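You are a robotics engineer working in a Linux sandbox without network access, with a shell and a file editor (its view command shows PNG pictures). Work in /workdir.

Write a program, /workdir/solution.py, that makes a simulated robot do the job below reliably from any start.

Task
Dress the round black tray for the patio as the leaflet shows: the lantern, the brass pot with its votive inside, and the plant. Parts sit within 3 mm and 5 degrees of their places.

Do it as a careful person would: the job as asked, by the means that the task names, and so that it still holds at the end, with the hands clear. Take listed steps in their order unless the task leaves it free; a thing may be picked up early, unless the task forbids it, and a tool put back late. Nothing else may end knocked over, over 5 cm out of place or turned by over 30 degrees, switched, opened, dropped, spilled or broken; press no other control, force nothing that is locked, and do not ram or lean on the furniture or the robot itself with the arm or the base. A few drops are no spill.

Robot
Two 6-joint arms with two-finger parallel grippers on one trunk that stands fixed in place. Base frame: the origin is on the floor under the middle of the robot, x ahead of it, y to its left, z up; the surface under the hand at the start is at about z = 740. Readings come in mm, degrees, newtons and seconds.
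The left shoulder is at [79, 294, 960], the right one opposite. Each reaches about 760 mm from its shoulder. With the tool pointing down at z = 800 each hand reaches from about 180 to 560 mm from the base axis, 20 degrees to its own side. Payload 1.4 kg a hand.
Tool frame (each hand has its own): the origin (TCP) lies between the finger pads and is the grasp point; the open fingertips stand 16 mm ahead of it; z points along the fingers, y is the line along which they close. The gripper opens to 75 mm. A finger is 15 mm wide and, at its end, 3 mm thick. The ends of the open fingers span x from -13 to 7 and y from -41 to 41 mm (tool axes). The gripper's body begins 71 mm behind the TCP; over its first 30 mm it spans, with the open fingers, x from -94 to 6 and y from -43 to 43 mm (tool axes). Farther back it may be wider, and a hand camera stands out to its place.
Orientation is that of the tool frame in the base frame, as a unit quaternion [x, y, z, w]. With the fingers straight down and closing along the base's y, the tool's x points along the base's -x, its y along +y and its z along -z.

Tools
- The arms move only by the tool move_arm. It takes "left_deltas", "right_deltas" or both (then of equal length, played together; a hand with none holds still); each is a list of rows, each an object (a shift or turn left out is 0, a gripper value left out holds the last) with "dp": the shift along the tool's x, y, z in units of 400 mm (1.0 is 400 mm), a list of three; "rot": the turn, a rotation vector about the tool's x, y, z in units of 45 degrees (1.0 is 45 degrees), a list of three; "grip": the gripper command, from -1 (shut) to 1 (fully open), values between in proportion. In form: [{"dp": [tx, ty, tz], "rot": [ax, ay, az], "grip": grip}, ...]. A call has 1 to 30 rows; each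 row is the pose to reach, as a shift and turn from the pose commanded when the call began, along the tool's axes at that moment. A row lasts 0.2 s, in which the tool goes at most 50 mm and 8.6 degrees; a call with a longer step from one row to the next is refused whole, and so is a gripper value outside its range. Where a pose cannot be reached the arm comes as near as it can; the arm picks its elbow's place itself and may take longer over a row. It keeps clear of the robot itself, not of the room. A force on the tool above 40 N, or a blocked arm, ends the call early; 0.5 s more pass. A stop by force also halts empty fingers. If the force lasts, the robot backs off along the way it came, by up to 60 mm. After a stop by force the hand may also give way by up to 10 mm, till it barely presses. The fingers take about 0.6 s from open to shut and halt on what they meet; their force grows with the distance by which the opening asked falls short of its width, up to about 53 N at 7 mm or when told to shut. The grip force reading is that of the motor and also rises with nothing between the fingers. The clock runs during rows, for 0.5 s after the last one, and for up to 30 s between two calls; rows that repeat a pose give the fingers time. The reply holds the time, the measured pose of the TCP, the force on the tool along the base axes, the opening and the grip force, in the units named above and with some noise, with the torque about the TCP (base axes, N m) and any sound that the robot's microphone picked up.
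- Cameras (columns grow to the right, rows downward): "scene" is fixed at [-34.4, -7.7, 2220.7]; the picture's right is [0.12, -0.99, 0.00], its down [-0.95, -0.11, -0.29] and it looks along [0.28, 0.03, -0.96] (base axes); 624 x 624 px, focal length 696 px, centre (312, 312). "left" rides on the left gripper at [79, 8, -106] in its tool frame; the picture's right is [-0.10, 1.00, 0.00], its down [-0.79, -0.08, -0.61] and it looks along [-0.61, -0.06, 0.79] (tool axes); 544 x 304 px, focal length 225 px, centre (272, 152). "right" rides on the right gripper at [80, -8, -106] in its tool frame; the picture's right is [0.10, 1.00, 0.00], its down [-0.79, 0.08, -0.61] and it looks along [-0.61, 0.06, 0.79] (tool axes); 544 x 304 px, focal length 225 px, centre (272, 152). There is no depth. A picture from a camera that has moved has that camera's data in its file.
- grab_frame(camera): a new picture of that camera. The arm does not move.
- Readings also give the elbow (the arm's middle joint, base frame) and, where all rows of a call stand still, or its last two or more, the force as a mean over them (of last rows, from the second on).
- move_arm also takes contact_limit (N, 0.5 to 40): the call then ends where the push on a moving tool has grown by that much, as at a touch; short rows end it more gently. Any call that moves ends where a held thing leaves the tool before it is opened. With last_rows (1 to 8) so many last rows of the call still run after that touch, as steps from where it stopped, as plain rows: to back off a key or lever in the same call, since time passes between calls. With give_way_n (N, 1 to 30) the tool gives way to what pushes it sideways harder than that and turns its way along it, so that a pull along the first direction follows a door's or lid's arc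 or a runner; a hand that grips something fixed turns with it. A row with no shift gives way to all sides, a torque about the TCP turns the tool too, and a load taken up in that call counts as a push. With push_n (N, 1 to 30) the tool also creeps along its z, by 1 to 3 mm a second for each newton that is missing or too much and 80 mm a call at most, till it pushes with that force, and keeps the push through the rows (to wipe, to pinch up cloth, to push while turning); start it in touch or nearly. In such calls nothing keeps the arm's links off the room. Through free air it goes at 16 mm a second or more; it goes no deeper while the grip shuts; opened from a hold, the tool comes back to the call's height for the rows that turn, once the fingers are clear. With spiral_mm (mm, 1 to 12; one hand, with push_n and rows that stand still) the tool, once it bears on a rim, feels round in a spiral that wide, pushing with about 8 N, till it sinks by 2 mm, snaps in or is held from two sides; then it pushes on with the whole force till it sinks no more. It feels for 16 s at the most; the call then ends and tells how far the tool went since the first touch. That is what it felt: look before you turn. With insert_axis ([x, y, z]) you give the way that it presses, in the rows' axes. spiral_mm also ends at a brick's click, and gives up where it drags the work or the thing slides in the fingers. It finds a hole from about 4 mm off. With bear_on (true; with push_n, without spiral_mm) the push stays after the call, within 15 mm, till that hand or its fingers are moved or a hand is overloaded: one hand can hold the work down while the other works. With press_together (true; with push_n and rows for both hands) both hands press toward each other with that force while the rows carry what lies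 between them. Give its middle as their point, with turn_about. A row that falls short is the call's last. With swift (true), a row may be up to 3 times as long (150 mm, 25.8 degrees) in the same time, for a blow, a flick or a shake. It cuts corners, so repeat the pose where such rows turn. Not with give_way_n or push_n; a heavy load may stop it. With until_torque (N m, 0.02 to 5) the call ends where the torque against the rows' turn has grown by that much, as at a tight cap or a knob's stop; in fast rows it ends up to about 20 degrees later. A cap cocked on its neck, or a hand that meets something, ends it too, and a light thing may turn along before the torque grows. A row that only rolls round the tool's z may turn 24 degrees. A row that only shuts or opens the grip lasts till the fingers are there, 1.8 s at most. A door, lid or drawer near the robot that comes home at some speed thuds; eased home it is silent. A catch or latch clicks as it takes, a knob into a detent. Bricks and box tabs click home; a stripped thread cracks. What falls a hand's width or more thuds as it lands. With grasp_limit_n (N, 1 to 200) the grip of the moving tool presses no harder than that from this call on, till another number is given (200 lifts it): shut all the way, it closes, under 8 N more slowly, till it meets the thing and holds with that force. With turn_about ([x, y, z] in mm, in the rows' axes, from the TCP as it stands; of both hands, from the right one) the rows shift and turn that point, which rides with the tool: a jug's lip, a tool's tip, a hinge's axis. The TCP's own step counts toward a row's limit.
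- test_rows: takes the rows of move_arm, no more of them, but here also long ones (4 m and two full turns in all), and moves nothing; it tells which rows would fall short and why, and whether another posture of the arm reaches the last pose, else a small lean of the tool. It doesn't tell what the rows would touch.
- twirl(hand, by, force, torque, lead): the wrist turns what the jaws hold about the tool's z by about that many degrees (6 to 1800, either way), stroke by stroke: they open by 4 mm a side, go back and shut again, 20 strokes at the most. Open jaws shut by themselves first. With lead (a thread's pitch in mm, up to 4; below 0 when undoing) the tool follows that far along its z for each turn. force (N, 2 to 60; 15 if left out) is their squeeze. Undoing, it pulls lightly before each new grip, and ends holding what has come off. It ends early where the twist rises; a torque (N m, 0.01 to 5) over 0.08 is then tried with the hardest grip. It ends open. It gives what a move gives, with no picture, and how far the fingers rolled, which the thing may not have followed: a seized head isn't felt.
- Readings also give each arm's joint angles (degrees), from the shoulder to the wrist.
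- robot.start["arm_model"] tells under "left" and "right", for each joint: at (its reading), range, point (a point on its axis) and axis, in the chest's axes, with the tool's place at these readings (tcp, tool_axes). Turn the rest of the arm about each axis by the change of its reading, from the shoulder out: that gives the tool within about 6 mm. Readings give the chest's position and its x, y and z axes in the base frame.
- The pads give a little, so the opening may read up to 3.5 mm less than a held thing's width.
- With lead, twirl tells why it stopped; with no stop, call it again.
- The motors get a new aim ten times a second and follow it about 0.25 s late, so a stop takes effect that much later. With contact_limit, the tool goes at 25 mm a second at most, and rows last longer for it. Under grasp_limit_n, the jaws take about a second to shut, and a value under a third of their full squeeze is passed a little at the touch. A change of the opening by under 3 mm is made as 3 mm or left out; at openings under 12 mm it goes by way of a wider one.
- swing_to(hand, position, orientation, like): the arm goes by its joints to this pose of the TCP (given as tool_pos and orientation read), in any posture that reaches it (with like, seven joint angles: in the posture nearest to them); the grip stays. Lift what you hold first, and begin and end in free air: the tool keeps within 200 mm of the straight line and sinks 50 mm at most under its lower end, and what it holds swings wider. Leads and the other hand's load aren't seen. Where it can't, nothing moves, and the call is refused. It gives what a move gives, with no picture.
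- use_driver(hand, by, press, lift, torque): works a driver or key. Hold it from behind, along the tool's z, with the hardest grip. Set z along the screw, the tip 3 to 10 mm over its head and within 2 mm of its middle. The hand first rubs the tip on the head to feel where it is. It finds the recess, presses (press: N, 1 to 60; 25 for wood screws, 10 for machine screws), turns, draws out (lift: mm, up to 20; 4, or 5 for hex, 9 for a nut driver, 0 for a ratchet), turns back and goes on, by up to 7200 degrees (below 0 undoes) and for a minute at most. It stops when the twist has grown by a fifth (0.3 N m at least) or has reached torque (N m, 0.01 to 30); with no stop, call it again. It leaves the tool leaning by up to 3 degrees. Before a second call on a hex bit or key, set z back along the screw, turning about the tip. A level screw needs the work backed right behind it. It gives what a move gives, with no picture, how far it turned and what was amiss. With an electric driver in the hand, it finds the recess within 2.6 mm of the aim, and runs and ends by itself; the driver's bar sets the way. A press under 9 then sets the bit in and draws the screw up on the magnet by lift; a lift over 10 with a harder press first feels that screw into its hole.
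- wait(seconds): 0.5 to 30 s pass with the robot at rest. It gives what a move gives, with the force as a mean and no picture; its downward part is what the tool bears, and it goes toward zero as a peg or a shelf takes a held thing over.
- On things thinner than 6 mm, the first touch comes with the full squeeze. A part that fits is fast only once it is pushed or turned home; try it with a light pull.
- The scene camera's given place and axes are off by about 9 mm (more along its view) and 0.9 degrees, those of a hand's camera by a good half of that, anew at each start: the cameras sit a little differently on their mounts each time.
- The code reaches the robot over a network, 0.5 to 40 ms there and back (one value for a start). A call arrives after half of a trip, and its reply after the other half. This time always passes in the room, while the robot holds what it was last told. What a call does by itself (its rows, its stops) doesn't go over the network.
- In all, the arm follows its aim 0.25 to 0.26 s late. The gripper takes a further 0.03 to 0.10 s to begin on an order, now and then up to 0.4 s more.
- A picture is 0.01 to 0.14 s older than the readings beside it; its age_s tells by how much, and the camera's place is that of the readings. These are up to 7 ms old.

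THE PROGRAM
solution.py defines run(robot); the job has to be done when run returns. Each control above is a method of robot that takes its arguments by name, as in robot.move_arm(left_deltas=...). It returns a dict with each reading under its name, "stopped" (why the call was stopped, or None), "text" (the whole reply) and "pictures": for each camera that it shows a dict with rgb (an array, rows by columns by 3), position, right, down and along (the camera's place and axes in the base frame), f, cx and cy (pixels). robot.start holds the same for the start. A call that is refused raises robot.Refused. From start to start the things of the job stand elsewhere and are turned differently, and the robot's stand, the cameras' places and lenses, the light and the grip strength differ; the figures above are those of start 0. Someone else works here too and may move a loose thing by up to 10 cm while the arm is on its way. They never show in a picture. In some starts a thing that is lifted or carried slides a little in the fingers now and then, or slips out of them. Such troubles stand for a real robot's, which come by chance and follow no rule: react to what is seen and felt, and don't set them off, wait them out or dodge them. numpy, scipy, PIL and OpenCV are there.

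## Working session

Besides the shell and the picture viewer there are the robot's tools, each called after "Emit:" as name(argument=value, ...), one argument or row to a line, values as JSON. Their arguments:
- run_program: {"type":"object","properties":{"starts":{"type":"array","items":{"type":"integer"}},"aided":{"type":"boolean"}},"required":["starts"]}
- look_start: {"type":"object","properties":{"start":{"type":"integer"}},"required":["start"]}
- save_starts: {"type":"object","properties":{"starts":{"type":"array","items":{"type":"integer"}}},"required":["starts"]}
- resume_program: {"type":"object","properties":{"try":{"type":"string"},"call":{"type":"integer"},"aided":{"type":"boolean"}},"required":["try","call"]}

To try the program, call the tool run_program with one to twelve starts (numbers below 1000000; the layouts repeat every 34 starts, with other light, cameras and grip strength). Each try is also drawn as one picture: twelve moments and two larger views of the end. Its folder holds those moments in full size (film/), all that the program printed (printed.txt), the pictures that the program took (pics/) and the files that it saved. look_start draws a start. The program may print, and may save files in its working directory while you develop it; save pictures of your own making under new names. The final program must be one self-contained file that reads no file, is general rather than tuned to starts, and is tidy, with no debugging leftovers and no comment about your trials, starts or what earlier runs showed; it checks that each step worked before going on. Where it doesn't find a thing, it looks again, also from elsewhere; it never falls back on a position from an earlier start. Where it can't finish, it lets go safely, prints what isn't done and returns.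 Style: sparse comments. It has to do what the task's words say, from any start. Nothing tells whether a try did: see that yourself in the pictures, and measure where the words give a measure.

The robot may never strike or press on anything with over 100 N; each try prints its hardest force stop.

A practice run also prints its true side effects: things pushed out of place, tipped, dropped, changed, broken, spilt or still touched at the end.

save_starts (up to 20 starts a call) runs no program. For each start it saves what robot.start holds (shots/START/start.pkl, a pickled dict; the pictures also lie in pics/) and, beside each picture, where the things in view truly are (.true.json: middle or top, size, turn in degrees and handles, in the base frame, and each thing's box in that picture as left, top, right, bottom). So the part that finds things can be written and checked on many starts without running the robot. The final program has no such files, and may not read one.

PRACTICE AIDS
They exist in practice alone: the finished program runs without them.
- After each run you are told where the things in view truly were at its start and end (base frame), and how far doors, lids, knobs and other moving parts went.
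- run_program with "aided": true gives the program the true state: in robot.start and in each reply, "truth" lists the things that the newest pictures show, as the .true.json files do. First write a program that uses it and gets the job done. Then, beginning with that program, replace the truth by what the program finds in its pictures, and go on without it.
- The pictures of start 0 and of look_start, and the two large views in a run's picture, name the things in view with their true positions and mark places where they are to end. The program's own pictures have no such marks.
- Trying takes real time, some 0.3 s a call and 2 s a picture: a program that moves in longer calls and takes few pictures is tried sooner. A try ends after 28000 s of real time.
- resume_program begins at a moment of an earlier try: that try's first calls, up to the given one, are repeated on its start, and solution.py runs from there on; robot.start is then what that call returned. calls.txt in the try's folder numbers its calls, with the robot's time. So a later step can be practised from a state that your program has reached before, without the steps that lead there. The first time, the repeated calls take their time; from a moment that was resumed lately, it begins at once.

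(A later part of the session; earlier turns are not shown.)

View /workdir/tmp/sheet.png

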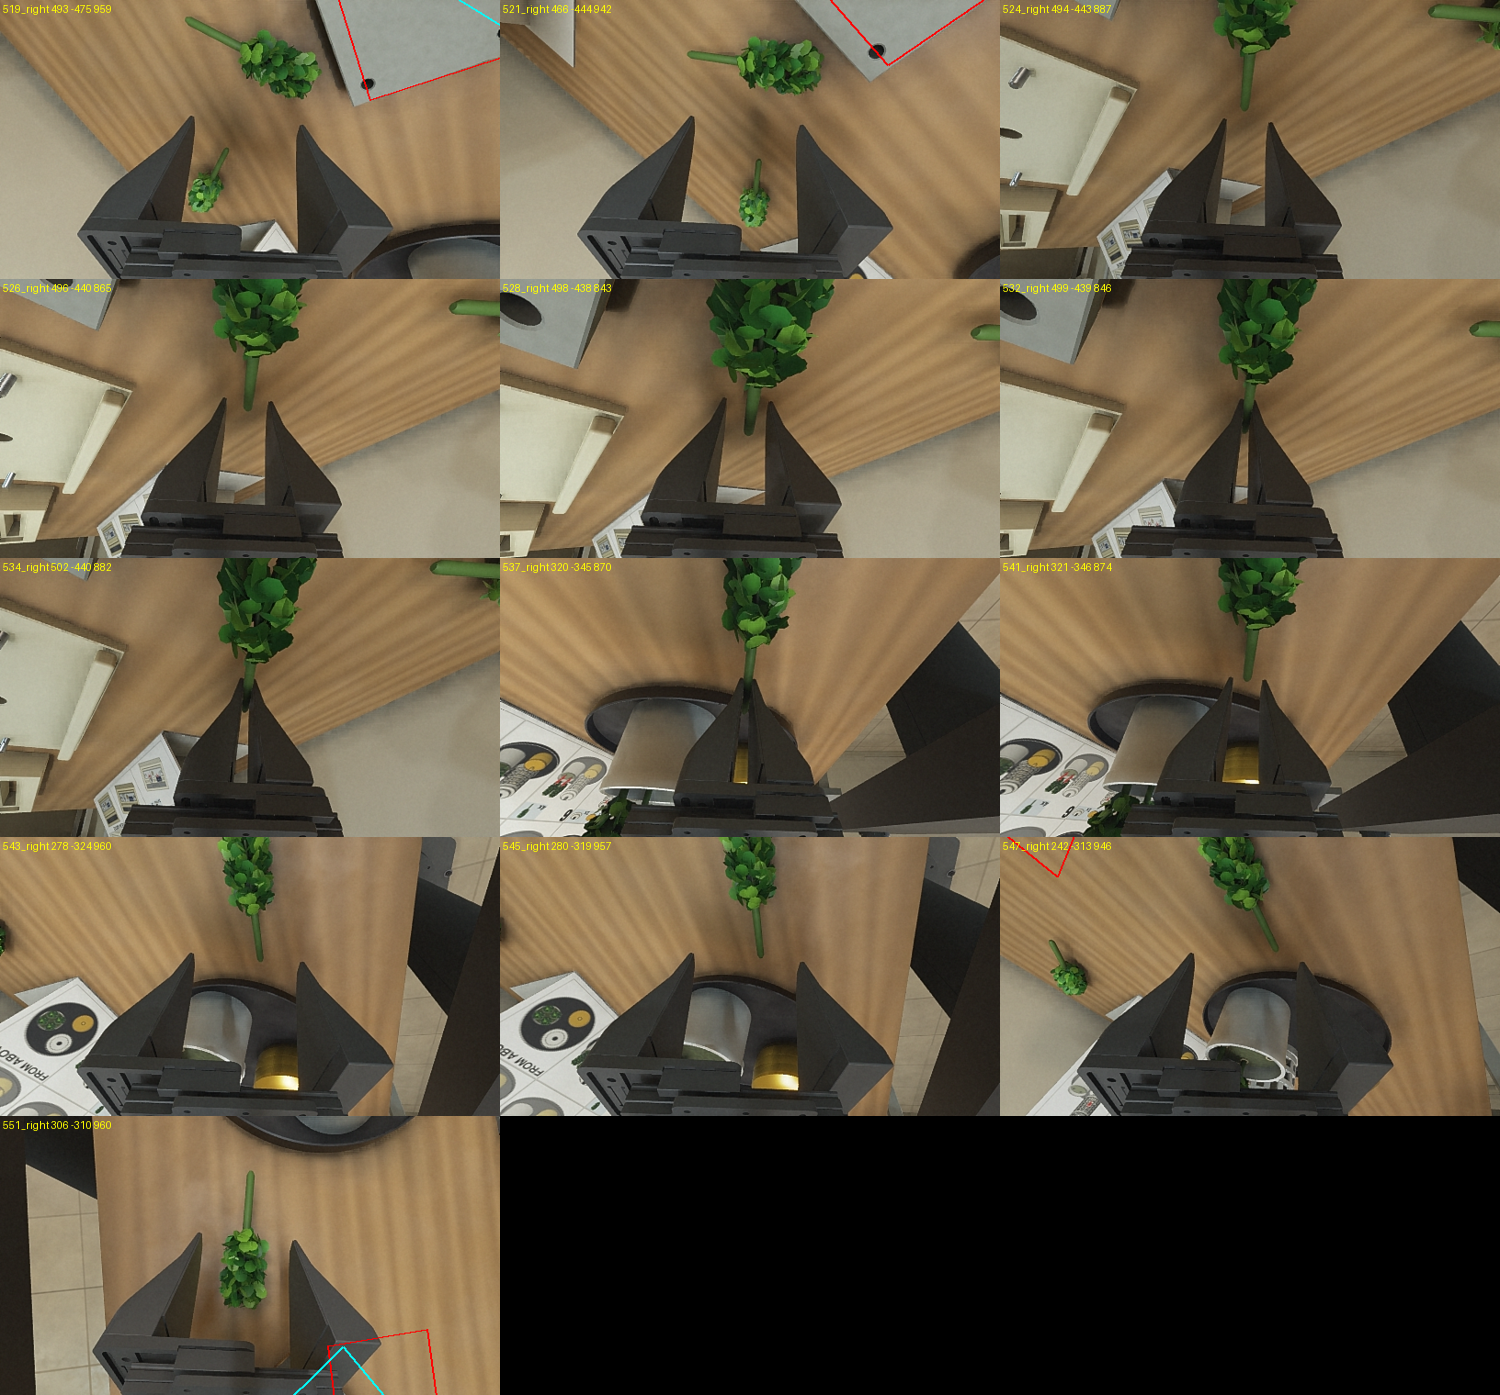

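```bash
cd /workdir && cat src/f_plan.py; cat src/c_arm.py
```

```text
# ---------------------------------------------------------------- planning

POST = Shape([(0, 0), (52, 0), (52, 125), (0, 125)])
GUARD = Shape([(-156, 0), (156, 0), (156, 63), (-156, 63)], depth=850)
LOW_ZONE = Shape([(-150, 0), (170, 0), (170, 38), (-150, 38)], depth=500)
TALL_ZONE = Shape([(0, 0), (300, 0), (300, 300), (0, 300)], depth=500)
WALL = Shape([(0, 0), (60, 0), (60, 600), (0, 600)], depth=2000)
PARKED = np.array([72, -5, 95, 80, 0, 0]) * RAD


class Planner(Scene):
    """Collision-free moves and places to look from."""

    def solids(self, ignore=()):
        """The things, the robot's own stand, the wall and the neighbours' stretches of the table."""
        if self.tray.T is None:
            return self.bodies(ignore) + [TRUNK]
        low = 800 + 4 * min(self.setbacks, 4)
        zones = (LOW_ZONE, 0, low), (LOW_ZONE, 0, -low), (TALL_ZONE, 190, 920), (TALL_ZONE, 190, -920), (WALL, 440, 0)
        return self.bodies(ignore) + [TRUNK] + [(zone, shift(*self.tray.spot() + [x, y, 0])) for zone, x, y in zones]

    def clearance(self, arm, q, opening=None, ignore=(), floor=TABLE, alone=False):
        """The least distance to anything, for each row of joint readings. alone: as if it had no load and no partner."""
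        centres, radii, T = arm.balls(q, arm.width if opening is None else opening)
        big = radii >= 15
        as_read = carry(shift(z=-797) @ chain(arm.shoulder, q)[0], hand_dots(OPEN))
        guard = 4 * (GUARD.distance(as_read) - np.maximum(radii[9:], 6.5) - 6).min(-1)
        if arm.held and not alone:
            skin = carry(T @ arm.held.T, arm.held.shape.skin)
            centres, radii = np.concatenate([centres, skin], -2), np.r_[radii, np.zeros(skin.shape[-2])]
            big = np.r_[big, np.arange(skin.shape[-2]) % 9 == 0]
        room = (centres[..., Z] - radii).min(-1) - floor
        room = np.where(room > 0, room * (1 + 2 * alone), room)
        for shape, there in self.solids([arm.held, *ignore]):
            room = np.minimum(room, (shape.distance(carry(inverse(there), centres)) - radii).min(-1) + shape.give)
        post = POST.distance(centres[..., 8:, :] - arm.shoulder + [0, 0, 70]) - radii[8:]
        own = norm(centres[..., 8:, :][..., big[8:], None, :] - centres[..., None, :4, :], axis=-1) - radii[8:][big[8:], None] - 38
        room = np.min([room, guard, post.min(-1), own.min((-1, -2))], 0)
        if alone:
            return room
        theirs, sizes, _ = self.other(arm).balls(self.other(arm).q, self.other(arm).width)
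        keep = (sizes >= 15) | (np.arange(len(sizes)) % 6 == 0)
        few = big | (np.arange(len(radii)) % 6 == 0)
        apart = norm(centres[..., few, None, :] - theirs[keep], axis=-1) - radii[few, None] - sizes[keep] - 20
        return np.minimum(room, apart.min((-1, -2)))

    @staticmethod
    def leg(arm, a, b):
        """Joint readings from a to b: straight and without tipping the hand, if the arm can."""
        ends = arm.links(np.array([a, b]))[0]
        f = np.linspace(0, 1, int(max(norm(ends[1, :3, 3] - ends[0, :3, 3]) / 14, abs(b - a).max() / (4 * RAD))) + 3)[:, None]
        plain = a + f * (b - a)
        R = arm.links(plain)[0][:, :3, :3]
        up = (R @ unit(ends[0, 2, :3] * (1 - f) + ends[1, 2, :3] * f)[..., None])[..., 0]
        level = arm.solve(pose(turn(np.cross(up, [0, 0, 1])) @ R, ends[0, :3, 3] * (1 - f) + ends[1, :3, 3] * f))
        level[[0, -1]] = a, b
        smooth = within(level[1:-1], -RAD).all() and abs(np.diff(level, axis=0)).max() < 12 * RAD
        return level if smooth else plain

    @staticmethod
    def raised(arm, q, height):
        """Readings that put the tool this much higher, as straight above as the arm can."""
        T = arm.links(q)[0]
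        inward = unit((arm.shoulder - T[:3, 3]) * [1, 1, 0])
        for back in (0, 15, 40):
            higher = arm.solve(shift(*inward * back + [0, 0, height]) @ T)
            if within(higher):
                return higher
        return np.clip(q - [0, height / 450, 0, 0, 0, 0], LOW, HIGH)

    def route(self, arm, goal, opening=None, margin=14.):
        """The shortest low way to these readings that keeps clear, as a list of legs."""
        ends = np.array([arm.q, goal])
        spots = arm.links(ends)[0][:, :3, 3]
        floor = TABLE + 14
        at_ends = self.clearance(arm, ends, opening, floor=floor)
        checked = {}

        def free(a, b):
            key = a.tobytes() + b.tobytes()
            if key not in checked:
                leg = self.leg(arm, a, b)
                T = arm.links(leg)[0]
                needed = margin
                for k in (0, 1):
                    away = np.maximum(norm(T[:, :3, 3] - spots[k], axis=1), 100 * abs(leg - ends[k]).max(1))
                    aside = norm(T[:, :2, 3] - spots[k, :2], axis=1) + 60 * abs(leg - ends[k])[:, [0, 4, 5]].max(1)
                    needed = np.minimum(needed, at_ends[k] - 2 + .08 * away + .3 * aside)
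                checked[key] = leg if (self.clearance(arm, leg, opening, floor=floor) >= needed).all() else None
            return checked[key]

        def attempt(stops):
            stops = [q for k, q in enumerate(stops) if k == 0 or abs(q - stops[k - 1]).max() > 1e-4]
            legs = []
            for a, b in zip(stops, stops[1:]):
                legs.append(free(a, b))
                if legs[-1] is None:
                    return None
            return legs

        top = spots[:, Z].max()
        heights = [(0, 0)] + sorted({tuple(np.maximum(z - spots[:, Z], 0)) for z in np.r_[
            spots[:, Z].min() + np.arange(15, top - spots[:, Z].min(), 25), top + np.array([0, 15, 30, 50, 75, 105, 140, 190])]})
        stages = [[self.raised(arm, q, h) if h > 1 else q for q, h in zip(ends, pair)] for pair in heights]
        for a, b in stages:
            legs = attempt([arm.q, a, b, goal])
            if legs is not None:
                return legs
        random = np.random.default_rng(0)
        starts = [a for a, _ in stages if attempt([arm.q, a]) is not None]
        stops = [b for _, b in stages if attempt([b, goal]) is not None]
        for k in range(260):
            a, b = starts[random.integers(len(starts))], stops[random.integers(len(stops))]
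            f = random.uniform()
            via = a + f * (b - a) + random.normal(size=6) * (6 + k / 8) * RAD
            if within(via) and (not arm.held or arm.links(via)[0][2, :3] @ arm.tool()[2, :3] > .9 - k / 600):
                legs = attempt([arm.q, a, via, b, goal])
                if legs is not None:
                    return legs
        if margin > 5:
            return self.route(arm, goal, opening, 5.)
        raise Trouble(f'no free way for the {arm.name} arm')

    def go(self, arm, goal, opening=None):
        """Moves to these readings, and sets the empty fingers on the way."""
        legs = self.route(arm, goal, None if opening is None else max(opening, arm.width))
        dbg('go', arm.name, len(legs), arm.links(goal)[0][:3, 3], goal / RAD, level=2)
        if legs:
            arm.travel(legs, 26. if arm.held else 42., opening)
        elif opening is not None:
            arm.grip(opening)

    def park(self, arm, insist=True):
        """Swings an arm out to its side, if need be after the other one."""
        goal = PARKED * [arm.side, 1, 1, 1, 1, 1]
        try:
            if abs(goal - arm.q).max() > 3 * RAD:
                self.go(arm, goal, None if arm.held else OPEN)
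        except Trouble:
            if not insist or self.other(arm).hold:
                raise
            self.park(self.other(arm), False)
            self.park(arm, False)

    @staticmethod
    def strain(q):
        """A cost for postures near the joints' limits or with the arm stretched out."""
        spare = np.minimum(q - LOW, HIGH - q)
        spare[..., 2] = np.minimum(spare[..., 2], q[..., 2] - STRETCHED)
        return (np.maximum(1 - spare / (22 * RAD), 0) ** 2).sum(-1) + .15 * (q[..., 4:] ** 2).sum(-1)

    def viewpoints(self, arm, probes, distance, slant=15., bearing=None, twist=None, row=62, lowest=0., through=()):
        """Readings at which these points show well above the fingers, at about this distance and slant; best first."""
        spot = probes.mean(0)
        home = np.arctan2(*(arm.shoulder - spot)[1::-1])
        d, tilt, around, roll = grid(distance * np.array([.85, 1, 1.2, 1.5]), np.arange(0, 80, 9) * RAD,
                                     np.arange(0, 360, 20) * RAD, np.array([0, -30, 30, -60, 60, -90, 90, -125, 125, 180]) * RAD)
        aimed = shift(*spot) @ spin(Z, home + around + np.pi) @ spin(Y, np.pi - tilt) @ shift(z=-d) @ spin(Z, roll + np.pi / 2)
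        tools = aimed @ spin(X, np.arctan2(row - CENTRE[1], FOCAL)) @ inverse(arm.lens())
        q = arm.solve(tools)
        cost = abs(tilt / RAD - slant) / 14 + 3.5 * abs(np.log(d / distance)) + self.strain(q) + .4 * norm(q - arm.q, axis=1)
        if bearing is not None:
            cost += 3 * np.sin(tilt) * abs(wrap(home + around - bearing))
        if twist is not None:
            cost += 3 * abs(q[:, 5] - twist)
        order = np.argsort(cost)
        order = order[within(q[order], 2 * RAD) & (tools[order, Z, 3] > lowest)]
        centres, radii, _ = self.other(arm).balls(self.other(arm).q, self.other(arm).width)
        for first in range(0, len(order), 60):
            batch = order[first:first + 60]
            for k in batch[self.clearance(arm, q[batch], OPEN) > 18]:
                eye = aimed[k, :3, 3]
                ray = np.linspace(probes, eye, 25).reshape(-1, 3)
                if (norm(ray[:, None] - centres, axis=2) > radii + 6).all() and not any(
                        shape.hides(carry(inverse(T), probes), (inverse(T) @ np.r_[eye, 1])[:3], 12., 1.).any() for shape, T in self.bodies(through)):
                    yield q[k]

    def view_from(self, arm, spot, distance, slant=15., **wishes):
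        """Moves the camera to where it sees a spot."""
        self.go_to_any(arm, self.viewpoints(arm, spot + circle(18, 0, np.arange(4) * np.pi / 2), distance, slant, **wishes))

    def go_to_any(self, arm, goals):
        for goal in itertools.islice(goals, 6):
            try:
                return self.go(arm, goal, None if arm.held else OPEN)
            except Trouble as trouble:
                dbg('no way', trouble)
        raise Trouble(f'the {arm.name} camera finds no place to look from')


# ---------------------------------------------------------------- arms

MOUNTS = {'left': (-28.441, -31.367, 91.766), 'right': (-30.581, -27.72, 81.083)}
ZERO, WOBBLE, LASH, FLEX, FOOT, LENS = (slice(6 * k, 6 * k + 6) for k in range(6))
WOBBLE_SIZE = np.array([.06, .06, .07, .12, .12, .1]) * RAD
STIFFNESS = np.array([80., 80, 80, 10, 10, 10])
FINGER_CUTS = ((16, -4.5, 6, 2.5), (9, -10, 7.5, 3), (1, -17, 8, 3.8), (-8, -23, 9, 5), (-17, -29, 9.5, 6.3),
               (-28, -36, 10.5, 10), (-40, -48, 11.5, 14), (-52, -68, 12.5, 18), (-62, -94, 14, 18))
FINGER_DOTS = np.array([(x, y, z) for z, back, front, thick in FINGER_CUTS
                        for x in np.linspace(back, front, int((front - back) / 22) + 2) for y in (0, thick)])
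BODY_BALLS = np.array([(x, y, -76, 15) for x in (-76, -44, -8) for y in (-30, 0, 30)]
                      + [(-44, 0, z, 33) for z in (-100, -130, -160, -185)] + [(-80, 0, -100, 16)]
                      + [(x, 0, -118, 10) for x in (5, 25, 45, 62)] + [(85, 0, -115, 26)], float)
HAND_RADII = np.r_[BODY_BALLS[:, 3], np.zeros(2 * len(FINGER_DOTS))]


def hand_dots(opening):
    finger = FINGER_DOTS + [0, opening / 2, 0]
    return np.vstack([BODY_BALLS[:, :3], finger, finger * [1, -1, 1]])


class Friction:
    """Learns how far each joint's command has to lead the joint."""

    def __init__(self):
        self.x = np.r_[np.zeros(6), .33, .45, .3, 1, 1, 1, 0, -.03, -.04, 0, -.5, 0, 0, .125, .16, .35, .1, 0, 0]
        self.P = np.diag(np.r_[[.12] * 6, .08, [.15] * 5, 0, .02, .02, .2, .3, 0, 0, .025, .025, .2, .2, 0, 0] ** 2)

    @staticmethod
    def terms(way, torque, per_kg):
        diagonal = [np.eye(6) * v[..., None] for v in (1 + 0 * way, way, torque, way * abs(torque))]
        return np.concatenate(diagonal + [-(per_kg / STIFFNESS / RAD)[..., None]], -1)

    def expect_load(self, kg):
        self.x[-1] = kg
        self.P[-1] = self.P[:, -1] = 0
        self.P[-1, -1] = (kg / 4) ** 2

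    def learn(self, terms, lead, travel):
        self.P[:6, :6] += np.diag(np.full(6, .02 ** 2 + .07 ** 2 * min(travel, 1)))
        noise = .17 ** 2 + (lead - terms @ self.x) ** 2 / 6
        gain = self.P @ terms.T @ np.linalg.inv(terms @ self.P @ terms.T + np.diag(noise))
        self.x += gain @ (lead - terms @ self.x)
        self.P -= gain @ terms @ self.P


class Arm:
    """One arm: where it truly is, and moves that make up for its friction."""

    def __init__(self, job, name):
        self.job, self.name, self.side = job, name, 1 if name == 'left' else -1
        self.shoulder = np.array([60., 300. * self.side, 960.])
        self.error = np.zeros(36)
        self.error[LASH] = np.array([-.17, -.07, -.03, -.07, -.09, -.08]) * RAD
        self.error[FLEX] = np.array([0, .07, .05, .7, 1., 0]) * RAD
        self.error[FOOT] = sigmas((9, 0, -3), (0, -1, 0))
        self.index = job.belief.add(self, np.r_[
            np.array([.8, .8, .8, 2.5, 1.5, 1.5]) * RAD, WOBBLE_SIZE, np.full(6, .05 * RAD),
            np.array([0, .06, .08, .3, .4, 0]) * RAD, sigmas((7, 2, 3), (.4, .6, 0)), sigmas((4.5, 3, 6), .45)])
        start = job.robot.start
        self.q = self.command = self.reading(start)
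        self.width, self.opening = start[name + '_width'], OPEN
        camera = np.r_[start['pictures'][name]['position'], 1]
        self.mount = pose(turn(np.array(MOUNTS[name]) * RAD), (inverse(chain(self.shoulder, self.q)[0]) @ camera)[:3])
        self.lash = np.zeros(6)
        self.friction = Friction()
        self.held = self.hold = None
        self.hand_looks = 0

    def nudge(self, step):
        self.error += step

    def reading(self, reply):
        a, s = reply[self.name + '_joint angles'], -self.side
        q = np.array([s * a[0], a[1], a[3], a[4], s * (90 - a[5]), s * a[6]]) * RAD
        T, points, axes = chain(self.shoulder, q)
        J = np.cross(axes, T[:3, 3] - points).T
        return q + J.T @ np.linalg.solve(J @ J.T + 30 ** 2 * 20 * np.eye(3), reply[self.name + '_tool_pos'] - T[:3, 3])

    def torques(self, q):
        T, points, axes = chain(self.shoulder, q)
        spot = self.held.T @ [0, 0, self.held.shape.height / 2, 1] if self.held else np.array([0, 0, 0, 1.])
        per_kg = load_lever(points, axes, (T @ spot)[..., :3])
        return own_weight(points, axes) + (self.held.shape.kg if self.held else 0) * per_kg, per_kg

    def slack(self, q, lash):
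        e = self.error
        return e[ZERO] + e[WOBBLE] + e[LASH] * lash + e[FLEX] * self.torques(q)[0]

    def footing(self):
        return nudged(shift(*self.shoulder), self.error[FOOT]) @ shift(*-self.shoulder)

    def links(self, q, lash=0.):
        T, points, axes = chain(self.shoulder, q + self.slack(q, lash))
        foot = self.footing()
        return foot @ T, carry(foot, points), axes @ foot[:3, :3].T

    def balls(self, q, opening):
        """Centres and radii of balls that cover the links and the hand, and the tool's pose."""
        T, points, axes = self.links(q)
        links = [points[..., k, :] * (1 - f) + points[..., k + 1, :] * f
                 for k, steps in ((1, (.45, .7)), (2, (0, .2, .4, .6, .8)), (3, (0,))) for f in steps]
        links.append(points[..., 4, :] + 55 * axes[..., 4, :])
        radii = np.r_[np.full(len(links) - 1, 46.), 38, HAND_RADII]
        return np.concatenate([np.stack(links, -2), carry(T, hand_dots(opening))], -2), radii, T

    def tool(self):
        return self.links(self.q, self.lash)[0]

    def lens(self):
        return nudged(self.mount, self.error[LENS])

    def camera(self):
        return self.tool() @ self.lens()

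    def solve(self, T, lash=0.):
        """The readings at which the tool truly has these poses."""
        bent = joints_for(self.shoulder, inverse(self.footing()) @ T)
        return bent - self.slack(bent - self.slack(bent, lash), lash)

    def jacobian(self, spot, with_lens=False):
        """How a spot that rides on the tool, or on the camera, depends on all estimates."""
        T, points, axes = self.links(self.q, self.lash)
        joints = np.c_[np.cross(axes, spot - points), axes].T
        lens = lever(spot - (T @ self.lens())[:3, 3]) @ both(T) * with_lens
        J = np.zeros((6, len(self.job.belief.P)))
        J[:, self.index] = np.hstack([joints, joints, joints * self.lash, joints * self.torques(self.q)[0],
                                      lever(spot - points[0]), lens])
        return J

    def moved(self, q, via=()):
        """Follows the play in the joints to a new reading, and lets the local calibration fade."""
        for step in np.diff([self.q, *via, q], axis=0):
            self.lash = np.clip(self.lash + step / (.2 * RAD), -1, 1)
        keep = np.exp(-norm(q - self.q) / (35 * RAD))
        P, index = self.job.belief.P, self.index[WOBBLE]
        P[index] *= keep
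        P[:, index] *= keep
        self.job.belief.loosen(index, WOBBLE_SIZE * np.sqrt(1 - keep ** 2))
        self.error[WOBBLE] *= keep
        self.q = q

    def send(self, commands, opening=None, **limits):
        """Plays joint commands, one to a row. False if the robot cut them short."""
        if opening is not None:
            self.opening = opening
        commands = np.clip(commands, LOW - 2.2 * RAD, HIGH + 2.2 * RAD)
        for first in range(0, len(commands), 30):
            part = commands[first:first + 30]
            steps = inverse(chain(self.shoulder, self.command)[0]) @ chain(self.shoulder, part)[0]
            turns = Rotation.from_matrix(steps[:, :3, :3]).as_rotvec() / (45 * RAD)
            rows = [{'dp': (T[:3, 3] / 400).tolist(), 'rot': w.tolist(), 'grip': 2 * self.opening / OPEN - 1}
                    for T, w in zip(steps, turns)]
            try:
                self.reply = self.job.robot.move_arm(**{self.name + '_deltas': rows}, **limits)
            except self.job.robot.Refused as refusal:
                raise Trouble(f'a move of the {self.name} arm was refused') from refusal
            self.command, self.width = part[-1], self.reply[self.name + '_width']
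            short = any('out of reach' in key for key in self.reply)
            if short or self.reply['stopped']:
                dbg('CUT', self.name, self.reply['stopped'], [k for k in self.reply if 'reach' in k])
                for arm in self.job.arms if self.reply['stopped'] else [self]:
                    arm.command = arm.reading(self.reply)
                return False
        return True

    def play(self, path, opening=None, touching=False, hold=1):
        """Follows joint readings, one to a row, with the commands leading by the friction."""
        path = np.vstack([self.q, path])
        steps = np.diff(path, axis=0)
        way = np.sign(steps) * (abs(steps).sum(0) > .08 * RAD)
        way = np.vstack([way[:1], way])
        for k in range(1, len(way)):
            way[k] = np.where(abs(steps[k - 1]) > .003 * RAD, way[k], way[k - 1])
        commands = path + Friction.terms(way, *self.torques(path)) @ self.friction.x * RAD
        rows = [self.command]
        for u in commands:
            size = gap(*chain(self.shoulder, np.array([u, rows[-1]]))[0])
            n = int(max(norm(size[:3]) / 46, norm(size[3:]) / (8 * RAD))) + 1
            rows.extend(np.linspace(rows[-1], u, n + 1)[1:])
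        done = self.send(rows[1:] + rows[-1:] * hold, opening)
        q = self.reading(self.reply)
        run = np.where(np.logical_and.accumulate((way[1:] == way[-1])[::-1])[::-1], steps, 0).sum(0)
        ran = way[-1] * (run + q - path[-1]) > .15 * RAD
        self.moved(q, [q - run - q + path[-1]] if done and len(steps) > 1 and (abs(run - steps.sum(0)) > .1 * RAD).any() else ())
        if not done:
            raise Trouble(f'the {self.name} arm was stopped')
        if not touching:
            terms = Friction.terms(way[-1], *self.torques(q))
            self.friction.learn(terms[ran], (self.command - q)[ran] / RAD, norm(path[-1] - path[0]))
        dbg('play', self.name[0], len(rows), 'q', q / RAD, 'err', (q - path[-1]) / RAD, 'way', way[-1].astype(int), level=2)

    def travel(self, legs, speed=40., opening=None, touching=False):
        """Runs along legs of closely spaced joint readings, easing in and out of each."""
        path = []
        for leg in legs:
            T = chain(self.shoulder, leg)[0]
            length = np.maximum(norm(np.diff(T[:, :3, 3], axis=0), axis=1), norm(np.diff(leg, axis=0), axis=1) * 330)
            way = np.r_[0, np.cumsum(length + 1e-9)]
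            pace = np.minimum(np.arange(int(way[-1] / speed) + 3) + 1, 3.)
            f = np.cumsum(np.minimum(pace, pace[::-1]))
            path.append(np.column_stack([np.interp(f / f[-1] * way[-1], way, joint) for joint in leg.T]))
        self.play(np.vstack(path), opening, touching)

    def glide(self, goal, speed=2.5, touching=False):
        """A slow straight move that ends as exactly at a tool pose as the joints allow."""
        start, end = self.tool(), self.solve(goal, self.lash)
        end = self.solve(goal, np.clip(self.lash + (end - self.q) / (.2 * RAD), -1, 1))
        step = gap(goal, start)
        f = np.linspace(0, 1, int(np.clip(max(norm(step[:3]), 200 * norm(step[3:])) / speed, 3, 26)) + 1)[:, None]
        path = self.solve(nudged(start, f * step))
        if not np.isfinite(path).all() or not within(end, -2 * RAD):
            raise Trouble(f'the {self.name} arm cannot reach that far')
        self.play((path + (1 - f) * (self.q - path[0]) + f * (end - path[-1]))[1:], touching=touching)

    def grips(self):
        return self.hold.least < self.width < self.hold.width + 9

    def grip(self, opening, newtons=200):
        """Sets the fingers, with the joints relaxed to the middle of their friction."""
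        rest = self.q + Friction.terms(np.zeros(6), *self.torques(self.q)) @ self.friction.x * RAD
        done = self.send(np.linspace(self.command, rest, 3)[[1, 2, 2, 2, 2, 2]], opening, grasp_limit_n=newtons)
        for _ in range(8 * (opening == 0)):
            before = self.width
            done = done and self.send(np.array([rest] * 3))
            if before - self.width < .4:
                break
        self.moved(self.reading(self.reply))
        if not done:
            raise Trouble(f'the {self.name} hand was stopped')
```

```bash
cd /workdir && python build.py dev && cat solution.py | head -30
```

```text
import sys; sys.path.insert(0,'/workdir/dev')
import prog as P, harness as H
def run(robot):
    H.harness(robot,P,P.run)
```

Emit:
run_program(
  starts=[304,338,310,339],
  aided=true,
)

```text
start 304: the program ran to its end; ended at 2352 s after 1241 calls; force stops 0; side effects: none; picture: runs/033_start304/film.png
truly, at the start (base frame, mm): round tray middle [437.0, -22.0, 750.0], turned 92.0 degrees; lantern base middle [316.0, 235.0, 754.0], turned -81.0 degrees; battery candle middle [448.0, 211.0, 785.0], turned 4.0 degrees; lattice sleeve middle [618.0, 359.0, 815.0], turned -17.0 degrees; lantern lid middle [324.0, 409.0, 761.0], turned -78.0 degrees; brass pot middle [293.0, -275.0, 771.0], turned -94.0 degrees; scented votive middle [572.0, 194.0, 762.0], turned 100.0 degrees; pot lid middle [286.0, -408.0, 762.0], turned -92.0 degrees; round planter middle [452.0, -271.0, 789.0], turned -88.0 degrees; boxwood sprig middle [559.0, -469.0, 763.0], turned -143.0 degrees; boxwood sprig middle [700.0, -347.0, 762.0], turned -56.0 degrees; boxwood sprig middle [421.0, -489.0, 802.0], turned 156.0 degrees; boxwood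 sprig middle [280.0, -508.0, 762.0], turned 139.0 degrees; time plate middle [370.0, 645.0, 758.0], turned -90.0 degrees; day plate middle [435.0, 620.0, 758.0], turned -90.0 degrees; sprig block middle [439.0, -443.0, 760.0], turned -91.0 degrees
truly, at the end (base frame, mm): round tray middle [438.0, -22.0, 750.0], turned 91.0 degrees; lantern base middle [508.0, 26.0, 759.0], turned -82.0 degrees; lattice sleeve middle [507.0, 26.0, 827.0], turned -40.0 degrees; lantern lid middle [506.0, 27.0, 916.0], turned -138.0 degrees; brass pot middle [361.0, 14.0, 776.0], turned -83.0 degrees; pot lid middle [361.0, 13.0, 822.0], turned -13.0 degrees; round planter middle [447.0, -107.0, 794.0], turned 0.0 degrees; boxwood sprig middle [422.0, -83.0, 858.0], turned 91.0 degrees; boxwood sprig middle [424.0, -134.0, 858.0], turned -54.0 degrees; boxwood sprig middle [472.0, -83.0, 858.0], turned 75.0 degrees; boxwood sprig middle [472.0, -131.0, 858.0], turned -162.0 degrees; face panel middle [330.0, -670.0, 756.0], turned -90.0 degrees; time plate middle [370.0, 645.0, 758.0], turned -90.0 degrees; panel rest middle [330.0, -670.0, 746.0], turned -90.0 degrees; sprig block middle [439.0, -443.0, 760.0], turned -91.0 degrees; day plate middle [435.0, 620.0, 758.0], turned -90.0 degrees
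The tray is dressed.

start 338: the program ran to its end; ended at 1089 s after 612 calls; force stops 0; side effects: none; picture: runs/033_start338/film.png
truly, at the start (base frame, mm): round tray middle [437.0, -22.0, 750.0], turned 92.0 degrees; lantern base middle [316.0, 235.0, 754.0], turned -81.0 degrees; battery candle middle [448.0, 211.0, 785.0], turned 4.0 degrees; lattice sleeve middle [618.0, 360.0, 815.0], turned -17.0 degrees; lantern lid middle [324.0, 409.0, 761.0], turned -77.0 degrees; brass pot middle [293.0, -275.0, 771.0], turned -94.0 degrees; scented votive middle [572.0, 194.0, 762.0], turned 100.0 degrees; pot lid middle [286.0, -408.0, 762.0], turned -92.0 degrees; round planter middle [452.0, -271.0, 789.0], turned -88.0 degrees; boxwood sprig middle [559.0, -469.0, 763.0], turned -143.0 degrees; boxwood sprig middle [700.0, -347.0, 762.0], turned -56.0 degrees; boxwood sprig middle [421.0, -488.0, 802.0], turned 157.0 degrees; boxwood sprig middle [280.0, -508.0, 762.0], turned 139.0 degrees; sprig block middle [439.0, -442.0, 760.0], turned -91.0 degrees; face panel middle [330.0, -670.0, 756.0], turned -90.0 degrees; panel rest middle [330.0, -670.0, 746.0], turned -90.0 degrees
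truly, at the end (base frame, mm): round tray middle [437.0, -22.0, 750.0], turned 92.0 degrees; lantern base middle [506.0, 27.0, 759.0], turned -101.0 degrees; battery candle middle [506.0, 28.0, 797.0], turned -17.0 degrees; lattice sleeve middle [506.0, 26.0, 827.0], turned -58.0 degrees; lantern lid middle [506.0, 27.0, 916.0], turned -137.0 degrees; brass pot middle [360.0, 13.0, 776.0], turned -77.0 degrees; pot lid middle [358.0, 12.0, 822.0], turned -3.0 degrees; round planter middle [446.0, -107.0, 794.0], turned -89.0 degrees; boxwood sprig middle [421.0, -83.0, 858.0], turned 87.0 degrees; boxwood sprig middle [420.0, -132.0, 858.0], turned -51.0 degrees; boxwood sprig middle [470.0, -82.0, 858.0], turned 74.0 degrees; boxwood sprig middle [471.0, -131.0, 858.0], turned -170.0 degrees; face panel middle [330.0, -670.0, 756.0], turned -90.0 degrees; time plate middle [370.0, 645.0, 758.0], turned -90.0 degrees; panel rest middle [330.0, -670.0, 746.0], turned -90.0 degrees; day plate middle [435.0, 620.0, 758.0], turned -90.0 degrees
The tray is dressed.

start 310: the program ran to its end; ended at 1200 s after 644 calls; force stops 0; side effects: none; picture: runs/033_start310/film.png
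truly, at the start (base frame, mm): round tray middle [474.0, -41.0, 750.0], turned -95.0 degrees; lantern base middle [351.0, 216.0, 754.0], turned 90.0 degrees; battery candle middle [460.0, 206.0, 785.0], turned 110.0 degrees; lattice sleeve middle [661.0, 261.0, 815.0], turned -117.0 degrees; lantern lid middle [365.0, 397.0, 761.0], turned -104.0 degrees; brass pot middle [301.0, -309.0, 771.0], turned -88.0 degrees; scented votive middle [491.0, 280.0, 762.0], turned 133.0 degrees; pot lid middle [333.0, -474.0, 762.0], turned 18.0 degrees; round planter middle [490.0, -305.0, 789.0], turned -87.0 degrees; boxwood sprig middle [515.0, -485.0, 803.0], turned -47.0 degrees; boxwood sprig middle [632.0, -304.0, 762.0], turned -153.0 degrees; boxwood sprig middle [690.0, -457.0, 763.0], turned 174.0 degrees; boxwood sprig middle [628.0, -519.0, 763.0], turned -17.0 degrees; sprig block middle [507.0, -464.0, 760.0], turned -86.0 degrees; face panel middle [380.0, -720.0, 756.0], turned -90.0 degrees; panel rest middle [380.0, -720.0, 746.0], turned -90.0 degrees
truly, at the end (base frame, mm): round tray middle [474.0, -41.0, 750.0], turned -95.0 degrees; lantern base middle [543.0, 8.0, 759.0], turned 80.0 degrees; lattice sleeve middle [543.0, 7.0, 827.0], turned -148.0 degrees; lantern lid middle [543.0, 7.0, 916.0], turned -153.0 degrees; brass pot middle [397.0, -4.0, 776.0], turned -38.0 degrees; pot lid middle [397.0, -5.0, 822.0], turned 86.0 degrees; round planter middle [481.0, -126.0, 794.0], turned -90.0 degrees; boxwood sprig middle [503.0, -152.0, 858.0], turned 52.0 degrees; boxwood sprig middle [507.0, -100.0, 858.0], turned 120.0 degrees; boxwood sprig middle [457.0, -150.0, 858.0], turned -158.0 degrees; boxwood sprig middle [457.0, -101.0, 858.0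], turned -15.0 degrees; time plate middle [420.0, 595.0, 758.0], turned -90.0 degrees; face panel middle [380.0, -720.0, 756.0], turned -90.0 degrees; panel rest middle [380.0, -720.0, 746.0], turned -90.0 degrees; day plate middle [485.0, 570.0, 758.0], turned -90.0 degrees
The tray is dressed.

start 339: the program ran to its end; ended at 1727 s after 937 calls; force stops 0; side effects: none; picture: runs/033_start339/film.png
truly, at the start (base frame, mm): round tray middle [443.0, 87.0, 750.0], turned -91.0 degrees; lantern base middle [293.0, 337.0, 754.0], turned -83.0 degrees; battery candle middle [598.0, 406.0, 785.0], turned -110.0 degrees; lattice sleeve middle [472.0, 511.0, 815.0], turned 79.0 degrees; lantern lid middle [278.0, 498.0, 761.0], turned -91.0 degrees; brass pot middle [283.0, -163.0, 771.0], turned -81.0 degrees; scented votive middle [424.0, 315.0, 762.0], turned 87.0 degrees; pot lid middle [266.0, -301.0, 762.0], turned -83.0 degrees; round planter middle [450.0, -167.0, 789.0], turned -90.0 degrees; boxwood sprig middle [676.0, -183.0, 762.0], turned 162.0 degrees; boxwood sprig middle [442.0, -418.0, 762.0], turned 121.0 degrees; boxwood sprig middle [420.0, -263.0, 803.0], turned 93.0 degrees; boxwood sprig middle [626.0, -139.0, 762.0], turned -44.0 degrees; face panel middle [330.0, -570.0, 756.0], turned -90.0 degrees; panel rest middle [330.0, -570.0, 746.0], turned -90.0 degrees; sprig block middle [460.0, -310.0, 760.0], turned -90.0 degrees
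truly, at the end (base frame, mm): round tray middle [443.0, 87.0, 750.0], turned -91.0 degrees; lantern base middle [512.0, 135.0, 759.0], turned -113.0 degrees; lattice sleeve middle [512.0, 136.0, 827.0], turned 38.0 degrees; lantern lid middle [511.0, 135.0, 916.0], turned -161.0 degrees; brass pot middle [365.0, 122.0, 776.0], turned -50.0 degrees; pot lid middle [365.0, 122.0, 822.0], turned -66.0 degrees; round planter middle [451.0, 1.0, 794.0], turned -90.0 degrees; boxwood sprig middle [476.0, 27.0, 858.0], turned -113.0 degrees; boxwood sprig middle [427.0, -24.0, 858.0], turned 144.0 degrees; boxwood sprig middle [477.0, -25.0, 858.0], turned 95.0 degrees; boxwood sprig middle [426.0, 26.0, 858.0], turned 148.0 degrees; face panel middle [330.0, -570.0, 756.0], turned -90.0 degrees; panel rest middle [330.0, -570.0, 746.0], turned -90.0 degrees; time plate middle [370.0, 745.0, 758.0], turned -90.0 degrees; letterbox hatch middle [470.0, -570.0, 753.0], turned -90.0 degrees
The tray is dressed.
```

```bash
cd /workdir && python build.py final && cmp solution.py tmp/solution_032.py && cat lg.sh && ls runs/033_start304 | grep -v '^v' ; for s in 304 338 310 339; do echo == $s; grep -n -i "block" runs/033_start$s/log.txt | cut -c1-220 | head -14; done
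```

```text
#!/bin/bash
# lg.sh run [pattern] [width] [from] [to]
grep -v "^    \[" $(ls -d runs/$1* | head -1)/log.txt | awk -F'[][]' -v a=${4:-0} -v b=${5:-99999} '($2+0>=a && $2+0<=b) || $0 !~ /^\[/' | grep -E "${2:-gripped|placed|TROUBLE|moved|CUT|Error|END|no way|rearr}" | cut -c1-${3:-190}
calls.txt
film
film.png
log.pkl
log.txt
pics
printed.txt
snaps.pkl
solution.py
truth.pkl
== 304
160:    [34]   try block [ 434. -448.  740.] 0.94 468
161:    [34]   try block [622. 348. 740.] 0.32 173
162:    [34]   try block [778. 540. 740.] 0.32 182
163:    [34]   try block [606. 716. 740.] 0.22 189
164:[34] find block [ 435.18 -450.8   739.93] 0.44
== 338
160:    [35]   try block [ 438. -452.  740.] 0.92 479
161:    [35]   try block [778. 540. 740.] 0.32 172
162:    [35]   try block [622. 348. 740.] 0.27 158
163:    [35]   try block [ 446. -608.  740.] 0.4 104
164:[35] find block [ 437.44 -451.64  739.93] 0.42
== 310
160:    [35]   try block [ 506. -460.  740.] 0.81 427
161:    [35]   try block [662. 264. 740.] 0.27 81
162:    [35]   try block [ 502. -644.  740.] 0.55 115
163:    [35]   try block [642. 712. 740.] 0.19 147
164:[35] find block [ 508.57 -461.06  739.96] 0.31
== 339
160:    [34]   try block [ 458. -312.  740.] 0.83 448
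161:    [34]   try block [ 458. -508.  740.] 0.43 311
162:    [34]   try block [ 458. -344.  740.] 0.38 490
163:    [34]   try block [ 706. -628.  740.] 0.32 180
164:[34] find block [ 459.19 -312.2   739.97] 0.33
```

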